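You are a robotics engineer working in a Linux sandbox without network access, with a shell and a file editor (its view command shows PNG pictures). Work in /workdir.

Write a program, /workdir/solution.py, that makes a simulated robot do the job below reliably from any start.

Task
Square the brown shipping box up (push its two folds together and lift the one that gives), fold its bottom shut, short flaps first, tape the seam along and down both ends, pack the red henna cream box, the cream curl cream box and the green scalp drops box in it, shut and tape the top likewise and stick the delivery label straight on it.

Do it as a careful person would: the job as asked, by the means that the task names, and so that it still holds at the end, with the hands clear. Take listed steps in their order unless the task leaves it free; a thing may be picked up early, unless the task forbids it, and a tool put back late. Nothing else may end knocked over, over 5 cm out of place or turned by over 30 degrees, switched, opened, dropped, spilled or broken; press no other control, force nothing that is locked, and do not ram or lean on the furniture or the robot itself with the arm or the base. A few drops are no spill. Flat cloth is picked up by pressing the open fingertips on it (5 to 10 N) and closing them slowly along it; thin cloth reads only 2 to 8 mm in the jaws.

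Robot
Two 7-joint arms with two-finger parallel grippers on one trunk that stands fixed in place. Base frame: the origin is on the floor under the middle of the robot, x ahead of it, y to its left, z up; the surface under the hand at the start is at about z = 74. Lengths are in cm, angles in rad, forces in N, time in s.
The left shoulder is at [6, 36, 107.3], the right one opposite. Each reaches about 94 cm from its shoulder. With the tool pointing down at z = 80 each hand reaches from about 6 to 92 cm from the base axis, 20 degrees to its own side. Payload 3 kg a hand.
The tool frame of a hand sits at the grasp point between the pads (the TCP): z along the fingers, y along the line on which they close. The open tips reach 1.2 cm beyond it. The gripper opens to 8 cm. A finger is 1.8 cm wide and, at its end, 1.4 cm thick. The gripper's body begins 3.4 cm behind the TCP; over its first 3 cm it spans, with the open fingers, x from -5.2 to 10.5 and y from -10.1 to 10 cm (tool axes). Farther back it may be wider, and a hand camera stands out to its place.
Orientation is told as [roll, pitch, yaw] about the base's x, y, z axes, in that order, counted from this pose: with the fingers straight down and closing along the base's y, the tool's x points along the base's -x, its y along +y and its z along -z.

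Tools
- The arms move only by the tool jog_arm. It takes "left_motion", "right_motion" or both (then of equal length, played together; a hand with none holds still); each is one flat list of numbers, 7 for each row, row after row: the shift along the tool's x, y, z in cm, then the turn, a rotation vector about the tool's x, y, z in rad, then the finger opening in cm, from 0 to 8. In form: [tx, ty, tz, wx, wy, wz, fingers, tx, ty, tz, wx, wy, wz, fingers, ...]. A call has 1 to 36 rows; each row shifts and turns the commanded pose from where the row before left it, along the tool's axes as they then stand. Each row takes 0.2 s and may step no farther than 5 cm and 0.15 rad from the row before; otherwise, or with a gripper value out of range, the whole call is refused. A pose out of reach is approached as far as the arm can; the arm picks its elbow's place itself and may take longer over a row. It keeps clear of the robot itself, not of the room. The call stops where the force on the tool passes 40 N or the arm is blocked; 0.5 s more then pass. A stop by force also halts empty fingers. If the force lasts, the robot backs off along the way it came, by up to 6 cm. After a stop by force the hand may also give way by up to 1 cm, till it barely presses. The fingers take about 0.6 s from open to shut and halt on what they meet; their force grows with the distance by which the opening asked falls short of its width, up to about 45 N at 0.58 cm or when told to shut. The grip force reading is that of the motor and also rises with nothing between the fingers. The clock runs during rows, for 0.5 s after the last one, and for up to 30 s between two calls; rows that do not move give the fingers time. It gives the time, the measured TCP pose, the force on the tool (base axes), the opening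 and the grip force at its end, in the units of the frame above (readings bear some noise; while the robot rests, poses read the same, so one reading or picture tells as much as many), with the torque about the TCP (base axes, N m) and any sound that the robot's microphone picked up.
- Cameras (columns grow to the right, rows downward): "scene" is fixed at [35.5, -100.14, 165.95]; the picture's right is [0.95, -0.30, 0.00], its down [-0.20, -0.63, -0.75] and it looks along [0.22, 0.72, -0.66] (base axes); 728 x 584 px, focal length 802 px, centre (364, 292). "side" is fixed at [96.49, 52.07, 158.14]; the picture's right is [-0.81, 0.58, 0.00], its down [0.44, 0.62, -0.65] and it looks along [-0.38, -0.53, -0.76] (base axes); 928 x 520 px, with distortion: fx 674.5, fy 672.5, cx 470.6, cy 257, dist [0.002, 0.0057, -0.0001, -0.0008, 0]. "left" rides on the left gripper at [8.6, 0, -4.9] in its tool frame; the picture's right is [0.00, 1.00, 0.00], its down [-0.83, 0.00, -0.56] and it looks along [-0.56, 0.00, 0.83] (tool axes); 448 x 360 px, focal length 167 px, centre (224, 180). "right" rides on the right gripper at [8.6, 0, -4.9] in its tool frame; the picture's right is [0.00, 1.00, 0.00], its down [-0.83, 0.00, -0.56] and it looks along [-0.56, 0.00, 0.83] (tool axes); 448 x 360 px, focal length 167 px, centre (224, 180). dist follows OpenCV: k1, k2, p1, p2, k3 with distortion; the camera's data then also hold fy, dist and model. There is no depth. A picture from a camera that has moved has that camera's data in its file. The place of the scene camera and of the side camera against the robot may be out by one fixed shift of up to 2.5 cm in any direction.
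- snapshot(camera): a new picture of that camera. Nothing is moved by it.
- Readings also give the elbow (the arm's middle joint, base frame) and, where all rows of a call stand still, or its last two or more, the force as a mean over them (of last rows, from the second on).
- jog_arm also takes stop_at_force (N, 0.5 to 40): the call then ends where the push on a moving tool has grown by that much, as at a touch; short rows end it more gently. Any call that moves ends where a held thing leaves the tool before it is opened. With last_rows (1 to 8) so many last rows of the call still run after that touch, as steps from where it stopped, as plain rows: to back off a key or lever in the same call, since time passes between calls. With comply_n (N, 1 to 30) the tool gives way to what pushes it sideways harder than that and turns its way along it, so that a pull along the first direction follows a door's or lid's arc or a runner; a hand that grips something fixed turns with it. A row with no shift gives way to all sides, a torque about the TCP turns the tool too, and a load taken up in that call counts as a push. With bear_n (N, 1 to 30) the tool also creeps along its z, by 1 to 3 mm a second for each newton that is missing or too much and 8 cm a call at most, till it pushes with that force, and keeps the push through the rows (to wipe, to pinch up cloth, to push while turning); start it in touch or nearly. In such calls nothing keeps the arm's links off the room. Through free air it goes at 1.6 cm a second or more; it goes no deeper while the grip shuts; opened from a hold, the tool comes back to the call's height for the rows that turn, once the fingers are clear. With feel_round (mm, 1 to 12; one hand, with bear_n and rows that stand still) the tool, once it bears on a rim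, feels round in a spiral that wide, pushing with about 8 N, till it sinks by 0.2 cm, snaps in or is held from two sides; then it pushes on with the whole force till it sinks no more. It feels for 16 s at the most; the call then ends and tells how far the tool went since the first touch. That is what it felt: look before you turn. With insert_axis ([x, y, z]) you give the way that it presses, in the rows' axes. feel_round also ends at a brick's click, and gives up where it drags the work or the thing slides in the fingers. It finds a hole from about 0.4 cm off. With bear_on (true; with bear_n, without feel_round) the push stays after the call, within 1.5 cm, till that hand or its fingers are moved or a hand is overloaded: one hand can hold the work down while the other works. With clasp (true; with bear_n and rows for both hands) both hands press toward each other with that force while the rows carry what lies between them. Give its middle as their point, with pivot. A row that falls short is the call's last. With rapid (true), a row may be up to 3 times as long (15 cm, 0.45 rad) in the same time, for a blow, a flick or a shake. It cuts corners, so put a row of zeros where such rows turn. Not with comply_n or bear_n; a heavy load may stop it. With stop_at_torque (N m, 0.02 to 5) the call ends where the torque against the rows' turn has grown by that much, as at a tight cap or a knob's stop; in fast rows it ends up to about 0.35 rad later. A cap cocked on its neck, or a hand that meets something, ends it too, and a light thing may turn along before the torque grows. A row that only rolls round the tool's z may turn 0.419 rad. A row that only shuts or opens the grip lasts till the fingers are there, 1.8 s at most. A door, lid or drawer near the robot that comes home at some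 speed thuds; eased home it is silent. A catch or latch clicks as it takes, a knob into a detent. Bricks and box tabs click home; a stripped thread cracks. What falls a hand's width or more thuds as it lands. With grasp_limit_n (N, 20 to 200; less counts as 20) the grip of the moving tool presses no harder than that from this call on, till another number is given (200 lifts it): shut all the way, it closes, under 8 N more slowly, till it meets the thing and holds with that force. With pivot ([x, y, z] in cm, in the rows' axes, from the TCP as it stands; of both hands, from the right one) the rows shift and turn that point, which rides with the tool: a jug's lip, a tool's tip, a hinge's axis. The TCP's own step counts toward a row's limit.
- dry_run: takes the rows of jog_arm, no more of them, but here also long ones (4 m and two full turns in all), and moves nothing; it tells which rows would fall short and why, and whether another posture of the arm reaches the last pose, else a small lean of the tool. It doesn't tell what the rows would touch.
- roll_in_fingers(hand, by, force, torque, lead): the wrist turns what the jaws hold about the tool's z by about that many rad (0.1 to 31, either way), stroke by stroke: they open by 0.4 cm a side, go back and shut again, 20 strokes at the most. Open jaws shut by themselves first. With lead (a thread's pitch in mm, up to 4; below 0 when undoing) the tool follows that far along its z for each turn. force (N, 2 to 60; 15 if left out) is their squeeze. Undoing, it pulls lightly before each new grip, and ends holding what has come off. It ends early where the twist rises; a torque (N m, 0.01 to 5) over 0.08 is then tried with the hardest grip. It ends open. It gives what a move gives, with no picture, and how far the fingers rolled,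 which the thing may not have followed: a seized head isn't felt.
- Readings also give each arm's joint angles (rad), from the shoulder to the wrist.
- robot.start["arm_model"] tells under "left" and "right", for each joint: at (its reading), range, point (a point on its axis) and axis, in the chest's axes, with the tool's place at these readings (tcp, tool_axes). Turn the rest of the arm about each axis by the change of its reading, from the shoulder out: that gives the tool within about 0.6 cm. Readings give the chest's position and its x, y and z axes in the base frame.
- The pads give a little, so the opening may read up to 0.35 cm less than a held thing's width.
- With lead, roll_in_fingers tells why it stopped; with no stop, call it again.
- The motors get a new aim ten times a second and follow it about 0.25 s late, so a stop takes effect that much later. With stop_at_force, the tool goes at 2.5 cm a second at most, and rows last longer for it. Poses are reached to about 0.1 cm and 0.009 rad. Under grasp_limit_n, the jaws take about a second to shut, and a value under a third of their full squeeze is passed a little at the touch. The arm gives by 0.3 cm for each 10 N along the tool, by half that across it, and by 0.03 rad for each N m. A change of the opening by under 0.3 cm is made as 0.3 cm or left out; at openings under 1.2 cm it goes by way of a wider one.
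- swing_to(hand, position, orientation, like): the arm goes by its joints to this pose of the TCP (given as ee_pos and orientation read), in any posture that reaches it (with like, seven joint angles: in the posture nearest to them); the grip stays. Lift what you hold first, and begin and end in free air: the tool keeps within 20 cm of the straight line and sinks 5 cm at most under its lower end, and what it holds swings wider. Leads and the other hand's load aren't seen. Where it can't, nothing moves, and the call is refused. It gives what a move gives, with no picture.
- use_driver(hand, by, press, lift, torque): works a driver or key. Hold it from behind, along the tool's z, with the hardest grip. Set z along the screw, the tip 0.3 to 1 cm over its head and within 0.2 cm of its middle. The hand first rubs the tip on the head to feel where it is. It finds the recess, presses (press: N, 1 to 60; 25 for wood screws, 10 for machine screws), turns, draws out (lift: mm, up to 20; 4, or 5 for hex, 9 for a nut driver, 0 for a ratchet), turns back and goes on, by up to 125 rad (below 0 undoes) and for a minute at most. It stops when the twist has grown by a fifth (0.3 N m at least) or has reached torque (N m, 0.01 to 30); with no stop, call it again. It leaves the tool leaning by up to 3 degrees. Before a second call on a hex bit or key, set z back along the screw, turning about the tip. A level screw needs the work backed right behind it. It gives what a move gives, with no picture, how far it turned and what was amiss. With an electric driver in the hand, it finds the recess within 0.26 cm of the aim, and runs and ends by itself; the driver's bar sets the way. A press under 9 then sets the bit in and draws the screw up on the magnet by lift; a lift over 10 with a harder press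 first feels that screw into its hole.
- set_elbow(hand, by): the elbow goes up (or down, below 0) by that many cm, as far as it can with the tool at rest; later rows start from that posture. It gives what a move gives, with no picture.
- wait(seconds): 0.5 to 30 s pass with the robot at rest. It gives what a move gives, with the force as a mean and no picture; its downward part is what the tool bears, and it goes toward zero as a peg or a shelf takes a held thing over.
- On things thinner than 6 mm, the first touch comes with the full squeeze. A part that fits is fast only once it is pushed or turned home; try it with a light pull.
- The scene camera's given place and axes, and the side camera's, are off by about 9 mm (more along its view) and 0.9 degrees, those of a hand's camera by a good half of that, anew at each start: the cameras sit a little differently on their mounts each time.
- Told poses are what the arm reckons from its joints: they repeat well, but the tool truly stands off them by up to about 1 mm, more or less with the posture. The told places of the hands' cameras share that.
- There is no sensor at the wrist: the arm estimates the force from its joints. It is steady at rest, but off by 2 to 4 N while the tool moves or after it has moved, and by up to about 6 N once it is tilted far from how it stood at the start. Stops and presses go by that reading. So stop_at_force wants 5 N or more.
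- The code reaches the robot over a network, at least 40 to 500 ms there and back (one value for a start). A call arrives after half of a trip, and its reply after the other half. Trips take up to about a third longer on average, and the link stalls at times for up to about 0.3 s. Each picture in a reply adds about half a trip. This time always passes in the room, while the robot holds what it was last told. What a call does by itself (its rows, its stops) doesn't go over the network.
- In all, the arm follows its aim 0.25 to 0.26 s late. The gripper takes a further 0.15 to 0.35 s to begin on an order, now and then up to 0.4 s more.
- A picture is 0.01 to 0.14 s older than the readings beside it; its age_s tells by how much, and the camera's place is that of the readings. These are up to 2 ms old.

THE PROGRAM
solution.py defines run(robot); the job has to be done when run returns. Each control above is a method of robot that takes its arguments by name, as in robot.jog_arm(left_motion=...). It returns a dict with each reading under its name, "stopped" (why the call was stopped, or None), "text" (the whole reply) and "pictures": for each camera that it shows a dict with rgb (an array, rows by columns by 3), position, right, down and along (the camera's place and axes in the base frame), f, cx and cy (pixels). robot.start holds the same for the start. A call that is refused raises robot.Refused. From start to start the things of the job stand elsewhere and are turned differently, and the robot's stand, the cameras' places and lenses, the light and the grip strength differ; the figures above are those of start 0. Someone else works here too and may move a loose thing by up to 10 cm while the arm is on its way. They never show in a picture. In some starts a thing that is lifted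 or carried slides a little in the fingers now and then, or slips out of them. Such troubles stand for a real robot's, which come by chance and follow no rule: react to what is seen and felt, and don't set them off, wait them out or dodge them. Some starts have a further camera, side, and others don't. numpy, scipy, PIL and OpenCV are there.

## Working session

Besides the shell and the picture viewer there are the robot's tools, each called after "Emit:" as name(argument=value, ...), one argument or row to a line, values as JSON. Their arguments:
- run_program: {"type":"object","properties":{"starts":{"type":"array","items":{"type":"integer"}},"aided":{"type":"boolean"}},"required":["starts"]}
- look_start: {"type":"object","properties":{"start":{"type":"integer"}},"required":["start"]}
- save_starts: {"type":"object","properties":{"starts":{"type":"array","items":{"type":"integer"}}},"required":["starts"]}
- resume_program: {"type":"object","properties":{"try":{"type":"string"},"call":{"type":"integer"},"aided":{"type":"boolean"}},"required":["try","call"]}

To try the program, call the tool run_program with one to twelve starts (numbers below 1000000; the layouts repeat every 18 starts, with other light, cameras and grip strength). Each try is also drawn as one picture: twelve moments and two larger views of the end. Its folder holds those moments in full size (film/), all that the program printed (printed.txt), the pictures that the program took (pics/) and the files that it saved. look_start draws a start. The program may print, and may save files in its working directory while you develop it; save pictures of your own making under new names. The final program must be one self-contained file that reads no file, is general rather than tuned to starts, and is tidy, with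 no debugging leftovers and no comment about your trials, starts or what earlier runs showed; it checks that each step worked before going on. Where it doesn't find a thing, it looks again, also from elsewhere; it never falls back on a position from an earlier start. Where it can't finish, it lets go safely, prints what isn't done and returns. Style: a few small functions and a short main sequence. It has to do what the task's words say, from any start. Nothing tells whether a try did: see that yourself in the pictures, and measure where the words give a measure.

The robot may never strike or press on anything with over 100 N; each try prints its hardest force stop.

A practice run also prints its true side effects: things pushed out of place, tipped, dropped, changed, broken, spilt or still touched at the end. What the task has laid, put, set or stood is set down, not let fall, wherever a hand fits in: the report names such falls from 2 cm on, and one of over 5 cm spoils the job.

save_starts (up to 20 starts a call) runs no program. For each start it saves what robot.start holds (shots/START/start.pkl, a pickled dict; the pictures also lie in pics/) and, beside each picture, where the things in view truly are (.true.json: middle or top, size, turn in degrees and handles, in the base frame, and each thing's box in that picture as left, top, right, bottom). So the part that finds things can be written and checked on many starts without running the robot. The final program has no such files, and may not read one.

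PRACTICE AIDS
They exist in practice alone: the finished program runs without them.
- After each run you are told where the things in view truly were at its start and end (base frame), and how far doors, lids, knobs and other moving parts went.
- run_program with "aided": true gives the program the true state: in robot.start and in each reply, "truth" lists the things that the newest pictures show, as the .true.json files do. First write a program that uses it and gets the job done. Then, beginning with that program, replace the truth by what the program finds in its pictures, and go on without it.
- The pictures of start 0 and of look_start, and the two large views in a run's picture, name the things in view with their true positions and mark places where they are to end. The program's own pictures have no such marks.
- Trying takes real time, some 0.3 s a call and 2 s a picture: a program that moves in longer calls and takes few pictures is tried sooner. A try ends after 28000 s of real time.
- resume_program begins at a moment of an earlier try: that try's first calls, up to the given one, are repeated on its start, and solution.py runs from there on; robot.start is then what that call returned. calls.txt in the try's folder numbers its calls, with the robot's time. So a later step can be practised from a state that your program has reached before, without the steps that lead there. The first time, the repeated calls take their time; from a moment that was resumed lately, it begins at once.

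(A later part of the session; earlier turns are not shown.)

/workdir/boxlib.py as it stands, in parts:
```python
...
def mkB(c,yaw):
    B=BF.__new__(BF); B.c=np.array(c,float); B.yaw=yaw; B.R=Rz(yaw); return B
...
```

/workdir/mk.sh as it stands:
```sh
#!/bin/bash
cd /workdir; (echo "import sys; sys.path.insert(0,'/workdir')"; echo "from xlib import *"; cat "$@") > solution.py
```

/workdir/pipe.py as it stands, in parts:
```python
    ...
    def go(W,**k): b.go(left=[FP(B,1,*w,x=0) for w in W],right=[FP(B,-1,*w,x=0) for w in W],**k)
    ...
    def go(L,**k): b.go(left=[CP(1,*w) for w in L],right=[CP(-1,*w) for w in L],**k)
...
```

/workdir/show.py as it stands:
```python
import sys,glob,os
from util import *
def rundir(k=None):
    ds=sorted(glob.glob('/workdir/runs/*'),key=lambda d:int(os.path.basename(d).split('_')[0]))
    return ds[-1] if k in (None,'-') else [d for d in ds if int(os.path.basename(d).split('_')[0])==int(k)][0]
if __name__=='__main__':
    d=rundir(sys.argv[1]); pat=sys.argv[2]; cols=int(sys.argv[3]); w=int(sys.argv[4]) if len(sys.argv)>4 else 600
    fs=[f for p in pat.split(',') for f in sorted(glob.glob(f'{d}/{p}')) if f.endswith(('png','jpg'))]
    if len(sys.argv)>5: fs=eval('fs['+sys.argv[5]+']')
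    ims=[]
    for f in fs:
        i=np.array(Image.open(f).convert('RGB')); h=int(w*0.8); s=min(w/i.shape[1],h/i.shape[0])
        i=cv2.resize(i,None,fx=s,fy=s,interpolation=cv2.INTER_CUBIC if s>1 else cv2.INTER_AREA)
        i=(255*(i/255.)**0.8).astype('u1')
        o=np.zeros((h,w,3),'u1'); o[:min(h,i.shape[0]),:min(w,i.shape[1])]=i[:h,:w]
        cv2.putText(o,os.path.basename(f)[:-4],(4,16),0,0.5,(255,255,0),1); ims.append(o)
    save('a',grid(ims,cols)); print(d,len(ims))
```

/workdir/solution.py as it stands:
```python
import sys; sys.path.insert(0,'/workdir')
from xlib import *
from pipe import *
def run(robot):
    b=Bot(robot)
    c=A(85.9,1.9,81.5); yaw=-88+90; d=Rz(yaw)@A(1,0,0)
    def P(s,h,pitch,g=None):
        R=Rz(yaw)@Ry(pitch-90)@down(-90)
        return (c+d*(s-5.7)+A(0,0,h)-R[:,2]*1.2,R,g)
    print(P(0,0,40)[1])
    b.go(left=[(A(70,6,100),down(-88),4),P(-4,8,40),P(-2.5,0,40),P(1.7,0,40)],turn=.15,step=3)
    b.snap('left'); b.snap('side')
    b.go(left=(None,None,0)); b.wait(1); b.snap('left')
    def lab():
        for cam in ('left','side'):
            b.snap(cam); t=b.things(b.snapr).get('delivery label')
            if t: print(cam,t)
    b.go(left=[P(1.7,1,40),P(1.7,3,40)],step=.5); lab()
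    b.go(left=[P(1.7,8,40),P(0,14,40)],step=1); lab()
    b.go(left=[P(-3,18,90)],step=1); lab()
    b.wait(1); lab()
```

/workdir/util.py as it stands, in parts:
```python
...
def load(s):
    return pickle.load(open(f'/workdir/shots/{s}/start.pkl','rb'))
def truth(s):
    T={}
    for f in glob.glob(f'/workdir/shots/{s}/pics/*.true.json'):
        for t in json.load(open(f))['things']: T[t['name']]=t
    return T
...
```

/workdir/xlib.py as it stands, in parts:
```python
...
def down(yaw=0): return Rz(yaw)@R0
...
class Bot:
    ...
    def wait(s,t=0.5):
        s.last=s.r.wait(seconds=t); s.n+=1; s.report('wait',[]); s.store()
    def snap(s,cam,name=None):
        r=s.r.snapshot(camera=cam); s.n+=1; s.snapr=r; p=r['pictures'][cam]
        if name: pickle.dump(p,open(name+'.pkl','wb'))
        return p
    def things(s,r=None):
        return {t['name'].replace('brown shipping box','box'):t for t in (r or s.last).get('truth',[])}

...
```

View /workdir/v/b.png

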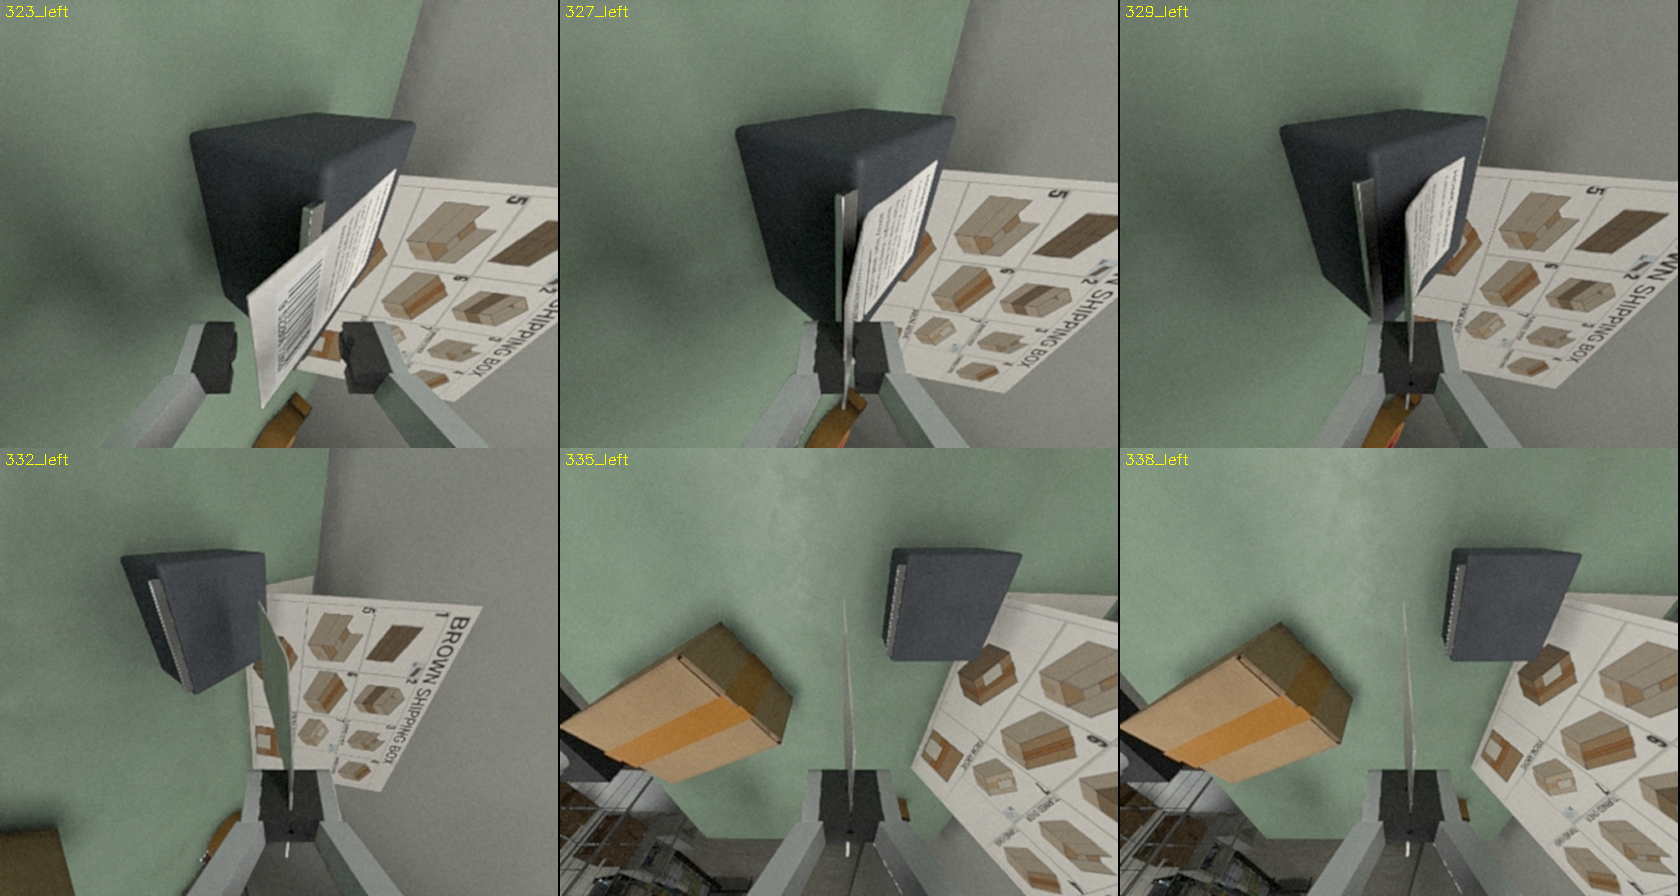

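View /workdir/v/a.png

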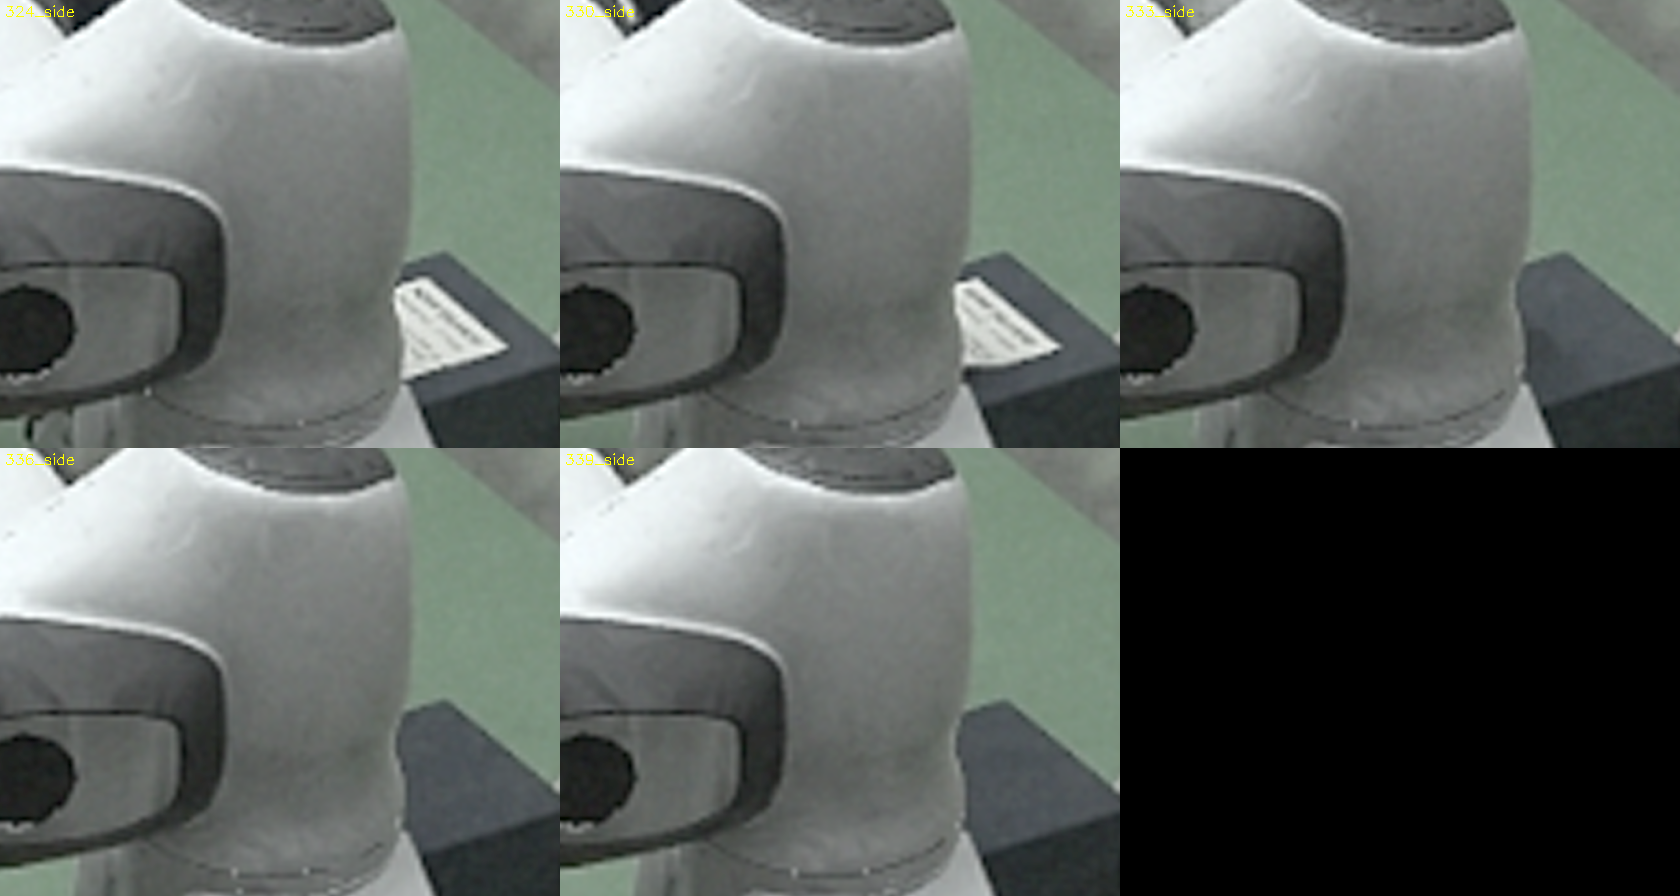

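```bash
cd /workdir
cat > e1.py <<'E'
from pipe import *
def run(robot):
    b=Bot(robot)
    B=mkB((53.85,-15.75,84.55),30)
    def P(x,h,pitch,g=None):
        R=Ry(pitch-90)@down(-90)
        return B(*(A(x,4.4,h)-R[:,2]*1.2),R,g)
    def lab():
        b.snap('right'); t=b.things(b.snapr).get('delivery label')
        if t: print('   label',fm(B.R.T@(A(*t['centre'])-B.c)),t['yaw'],t['tilt'],t['foot_top_z'])
    b.go(left=[P(-1,14,50),P(-.9,8,35)],right=[B(0,-25,12,down(0)),B(0,-14,6,Rx(30)@down(90))],turn=.15,step=3); lab()
    for w in ((-1,6.8,36),(-2.1,5.5,45),(-2.8,4,52),(-3.2,2.4,58),(-3.4,1.2,65)):
        b.go(left=P(*w),step=.7); lab()
    b.go(left=(None,None,2)); b.wait(1); lab()
    b.go(left=P(-5.5,2,65),step=.7); lab()
    b.go(left=P(-8,4,65),step=.7); lab()
    b.go(left=P(-12,10,65),step=1); lab()
E
./mk.sh e1.py
```

```text
(no output)
```

Emit:
resume_program(
  try="046_start5",
  call=278,
  aided=true,
)

```text
start 5: the program ran to its end; ended at 600 s after 21 calls; force stops 0; side effects: none; picture: runs/047_start5/film.png
truly, at the start (base frame, cm): brown shipping box middle [61.1, -17.3, 74.2], turned -90.0 degrees; red henna cream box middle [50.0, 9.5, 75.8], turned 6.0 degrees; brown shipping box inside top [56.6, -17.3, 82.8], turned -90.0 degrees; cream curl cream box middle [69.6, 15.2, 75.9], turned 118.0 degrees; green scalp drops box middle [64.3, 30.7, 75.8], turned 115.0 degrees; delivery label middle [85.9, 1.9, 81.5], turned -88.0 degrees; brown shipping box left bottom flap middle [52.0, -13.9, 74.9], turned to 0.0 degrees (shut 90.0, open 0.0); brown shipping box front bottom flap middle [51.7, -17.4, 74.2], turned to 0.0 degrees (shut 90.0, open 0.0); brown shipping box left wall middle [61.0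, -13.8, 74.9], turned to 2.0 degrees (shut 90.0, open 0.0); brown shipping box back bottom flap middle [51.8, -34.4, 75.2], turned to 0.0 degrees (shut 90.0, open 0.0); brown shipping box left top flap middle [70.0, -13.7, 74.9], turned to 0.0 degrees (shut 90.0, open 0.0); brown shipping box back wall middle [61.2, -34.3, 75.2], turned to 178.0 degrees (shut 90.0, open 0.0); brown shipping box front top flap middle [70.5, -17.2, 74.2], turned to 0.0 degrees (shut 90.0, open 0.0); brown shipping box right bottom flap middle [52.2, -37.9, 74.5], turned to -0.0 degrees (shut 90.0, open 0.0); brown shipping box right wall middle [61.2, -37.8, 74.5], turned to 2.0 degrees (shut 90.0, open 0.0); brown shipping box back top flap middle [70.6, -34.2, 75.2], turned to 0.0 degrees (shut 90.0, open 0.0)
truly, at the end (base frame, cm): brown shipping box middle [58.3, -23.2, 79.2], turned -150.0 degrees; delivery label middle [51.4, -12.1, 84.5], turned -59.0 degrees; brown shipping box front top flap middle [56.2, -19.5, 84.3], turned to 90.2 degrees (shut 90.0, open 0.0); brown shipping box right top flap middle [46.8, -19.7, 83.9], turned to 90.0 degrees (shut 90.0, open 0.0); brown shipping box back top flap middle [51.2, -12.2, 84.3], turned to 90.2 degrees (shut 90.0, open 0.0); brown shipping box right wall middle [43.2, -21.9, 79.2], turned to 87.7 degrees (shut 90.0, open 0.0); brown shipping box left top flap middle [60.6, -12.0, 83.9], turned to 90.0 degrees (shut 90.0, open 0.0); brown shipping box front bottom flap middle [56.2, -19.5, 74.2], turned to 90.0 degrees (shut 90.0, open 0.0); brown shipping box back wall middle [49.1, -8.5, 79.2], turned to 92.3 degrees (shut 90.0, open 0.0); brown shipping box left wall middle [64.3, -9.7, 79.2], turned to 87.7 degrees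 (shut 90.0, open 0.0); brown shipping box back bottom flap middle [51.2, -12.2, 74.2], turned to 90.0 degrees (shut 90.0, open 0.0); red tape gun middle [82.5, -55.6, 76.9], turned 16.0 degrees; label feeder middle [88.5, 1.9, 77.7], turned -88.0 degrees
truly, parts that move: brown shipping box left bottom flap turns from 90 (shut) to 0 (open) degrees: 0 at the start, 0 to 0 on the way, 0 at the end; brown shipping box front bottom flap turns from 90 (shut) to 0 (open) degrees: 0 at the start, 0 to 90 on the way, 90 at the end; brown shipping box left wall turns from 90 (shut) to 0 (open) degrees: 2 at the start, 2 to 87.7 on the way, 87.7 at the end; brown shipping box back bottom flap turns from 90 (shut) to 0 (open) degrees: 0 at the start, 0 to 90 on the way, 90 at the end; brown shipping box left top flap turns from 90 (shut) to 0 (open) degrees: 0 at the start, 0 to 90 on the way, 90 at the end; brown shipping box back wall turns from 90 (shut) to 0 (open) degrees: 178 at the start, 92.3 to 178 on the way, 92.3 at the end; brown shipping box front top flap turns from 90 (shut) to 0 (open) degrees: 0 at the start, 0 to 90.2 on the way, 90.2 at the end; brown shipping box right bottom flap turns from 90 (shut) to 0 (open) degrees: -0 at the start, -0 to -0 on the way, -0 at the end
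NO STATE
#1  |l 50.0,-12.9,93.4 e 0,0,0.2 a0 F -1,-3,4 g0.0 |r 60.8,-27.8,90.5 e 0,0,0 a0 F 0,0,-0 g6.0 hardest press of base, trunk or arm so far: 39 N || W=87.7 bt=90 ft=90 lt=90 rt=90 B 58.5,-23.1,79.2 y-150 t90
   label 1.9,4.5,5.0 -59.0 47 [85.5, 93.5]
#3  |l 50.0,-12.9,92.1 e 0,0,0.1 a0 F 1,-2,2 g0.0  
   label 2.0,4.4,3.9 -59.0 46 [84.4, 92.3]
#5  |l 49.1,-13.4,91.0 e 0,0,0.1 a0 F 0,-1,0 g0.0  
   label 1.5,4.4,3.2 -59.0 36 [84.4, 91.2]
#7  |l 48.6,-13.8,89.7 e 0,-0.1,0.2 a1 F 1,-1,1 g0.0  
   label 1.1,4.4,2.5 -59.0 27 [84.4, 89.8]
#9  |l 48.3,-13.9,88.1 e 0,-0.1,0.1 a0 F -0,-1,3 g0.0  || W=87.7 bt=90 ft=90 lt=90 rt=90 B 58.4,-23.1,79.2 y-150 t90
   label 0.7,4.4,1.9 -59.0 9 [84.4, 88.3]
#11  |l 48.5,-13.9,87.6 e 0.2,0,0.8 a0 F -1,4,14 g0.0  || W=87.7 bt=90 ft=90 lt=90 rt=90 B 58.4,-23.2,79.2 y-150 t90
   label 0.7,4.4,1.7 -59.0 0 [84.4, 87.9]
#13  |l 48.5,-13.9,87.5 e 0.3,0,0.7 a1 F -2,0,1 g2.0  
#14 wait  
   label 0.4,4.3,1.5 -59.0 3 [84.4, 87.5]
#16  |l 46.5,-15.0,87.8 e 0,-0.1,0.2 a0 F 1,-0,1 g2.0  || W=87.7 bt=90 ft=90 lt=90 rt=90 B 58.3,-23.2,79.2 y-150 t90
   label -0.3,4.4,0 -59.0 0 [84.4, 84.5]
#18  |l 44.4,-16.2,89.8 e 0.1,0,0.1 a0 F -0,-1,0 g2.0  
   label -0.3,4.4,0 -59.0 0 [84.4, 84.5]
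#20  |l 40.8,-18.2,95.8 e 0,0,0.2 a0 F 1,-2,-1 g2.0  
   label -0.3,4.4,0 -59.0 0 [84.4, 84.5]
```

```bash
cd /workdir && python3 show.py - 'pics/*right.png' 4 448 -10:
```

```text
/workdir/runs/047_start5 10
```

View /workdir/v/a.png

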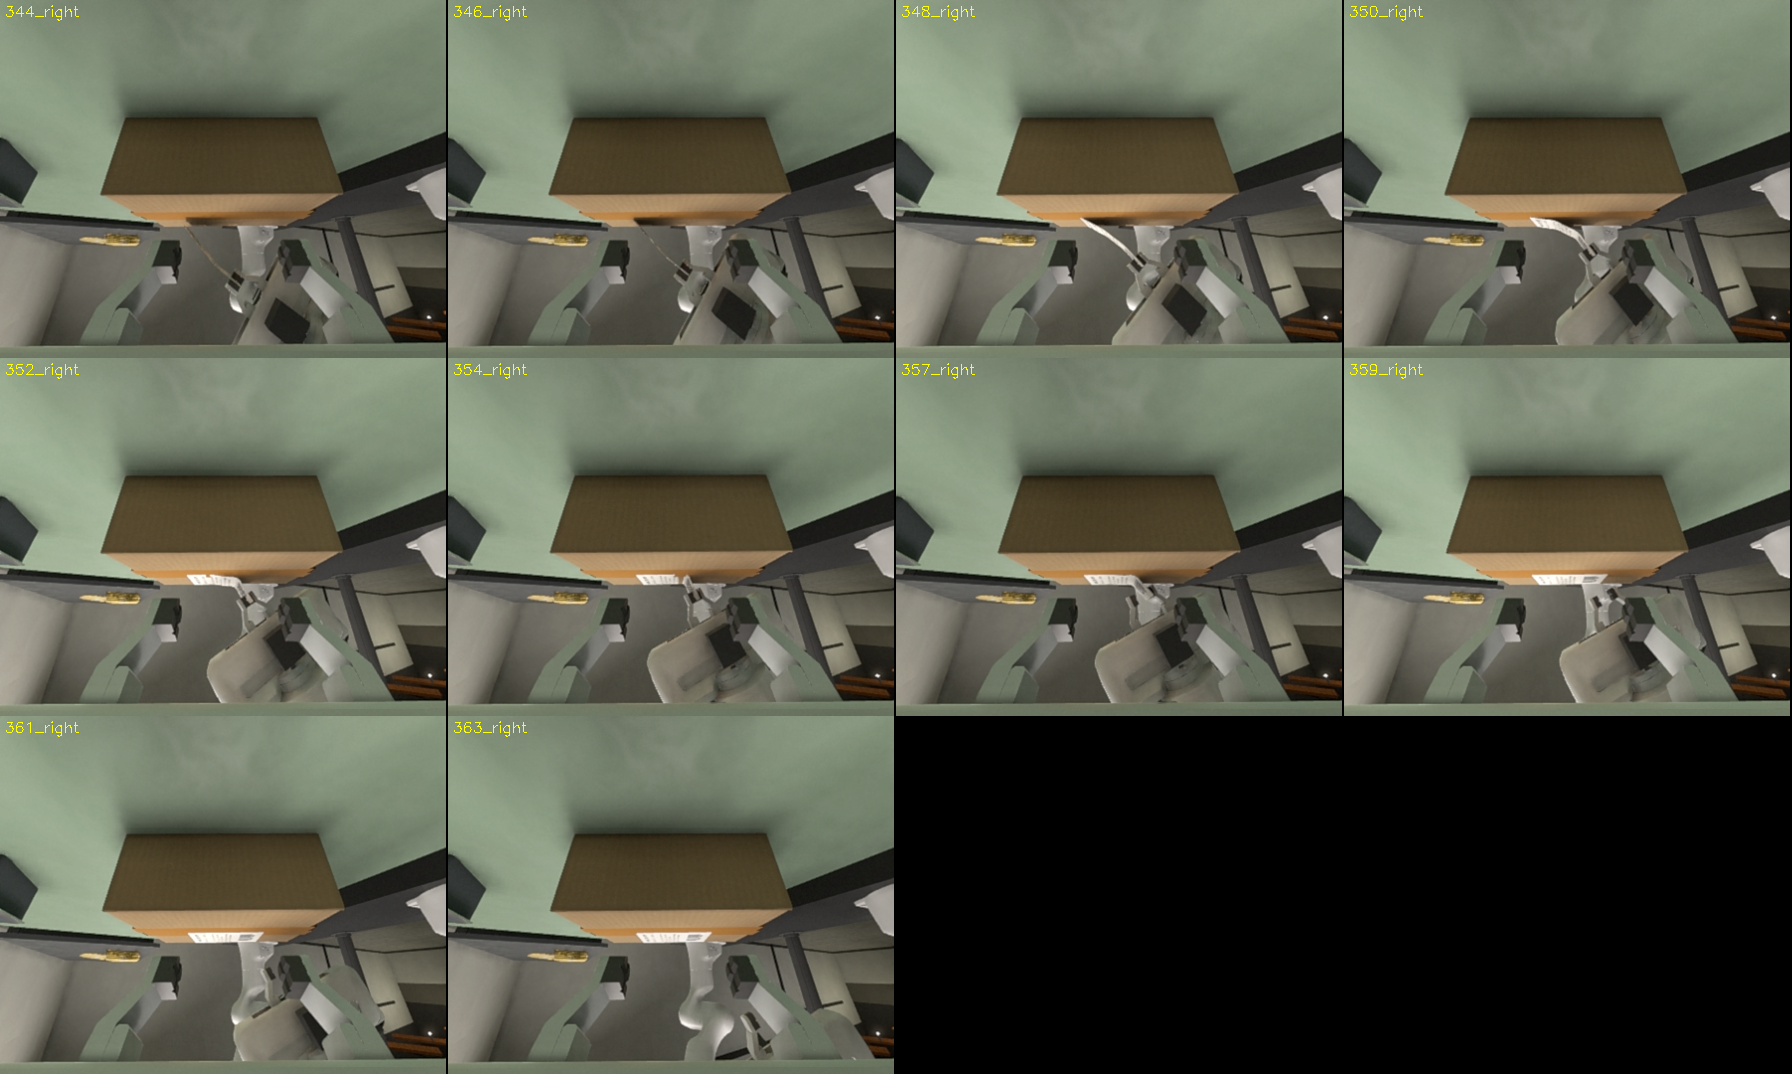

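```bash
cd /workdir
python3 -c "
from util import *
for s in range(18):
    st=load(s); P=st['pictures']
    print(s,[(k,P[k]['rgb'].shape[:2],round(P[k]['f'],1),P[k]['cx'],P[k]['cy'],P[k].get('dist')) for k in ('left','right')],st['left_ee_pos'],st['right_ee_pos'],st['left_orientation'],truth(s)['brown shipping box']['foot_top_z'],st['chest position'])
" | cut -c1-260
cat > e1.py <<'E'
def run(robot):
    b=Bot(robot); b.verbose=False; b.brief=lambda:''
    V=[]
    for (lp,ly),(rp,ry) in ((((48,25,108),0),((48,-48,108),0)),(((54,12,101),80),((60,-30,101),-80)),(((54,0,104),0),((58,-40,104),0)),(((60,12,100),-90),((60,-42,100),90)),(((56,8,98),-170),((58,-33,98),170))):
        b.go(left=(A(*lp),down(ly),8),right=(A(*rp),down(ry),8),step=4.5,turn=.145); L=b.last
        for h in ('left','right'):
            p=b.snap(h); V.append(dict(hand=h,pic=p,pos=L[h+'_ee_pos'],ori=L[h+'_orientation'],truth=b.snapr.get('truth')))
    pickle.dump(V,open('survey.pkl','wb'))
E
./mk.sh e1.py
```

```text
0 [('left', (360, 448), 167.0, 224.0, 180.0, None), ('right', (360, 448), 167.0, 224.0, 180.0, None)] [57.35, 27.11, 101.36] [61.4, -28.26, 103.91] [0.0, 0.0, 0.0] [74.0, 74.3] [-0.0, 0.01, 107.31]
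1 [('left', (360, 448), 167.0, 224.0, 180.0, None), ('right', (360, 448), 167.0, 224.0, 180.0, None)] [65.08, 24.85, 107.17] [62.92, -29.65, 107.48] [0.0, 0.0, 0.0] [74.0, 74.3] [-0.01, -0.01, 107.3]
2 [('left', (360, 448), 167.0, 224.0, 180.0, None), ('right', (360, 448), 167.0, 224.0, 180.0, None)] [51.59, 22.58, 106.6] [64.33, -19.29, 98.13] [0.0, 0.0, 0.0] [74.0, 74.3] [0.01, 0.0, 107.31]Traceback (most recent call last):
  File "<string>", line 5, in <module>
    print(s,[(k,P[k]['rgb'].shape[:2],round(P[k]['f'],1),P[k]['cx'],P[k]['cy'],P[k].get('dist')) for k in ('left','right')],st['left_ee_pos'],st['right_ee_pos'],st['left_orientation'],truth(s)['brown shipping box']['foot_top_z'],st['chest position'])
                                                                                                                                                                                        ~~~~~~~~^^^^^^^^^^^^^^^^^^^^^^
KeyError: 'brown shipping box'
```

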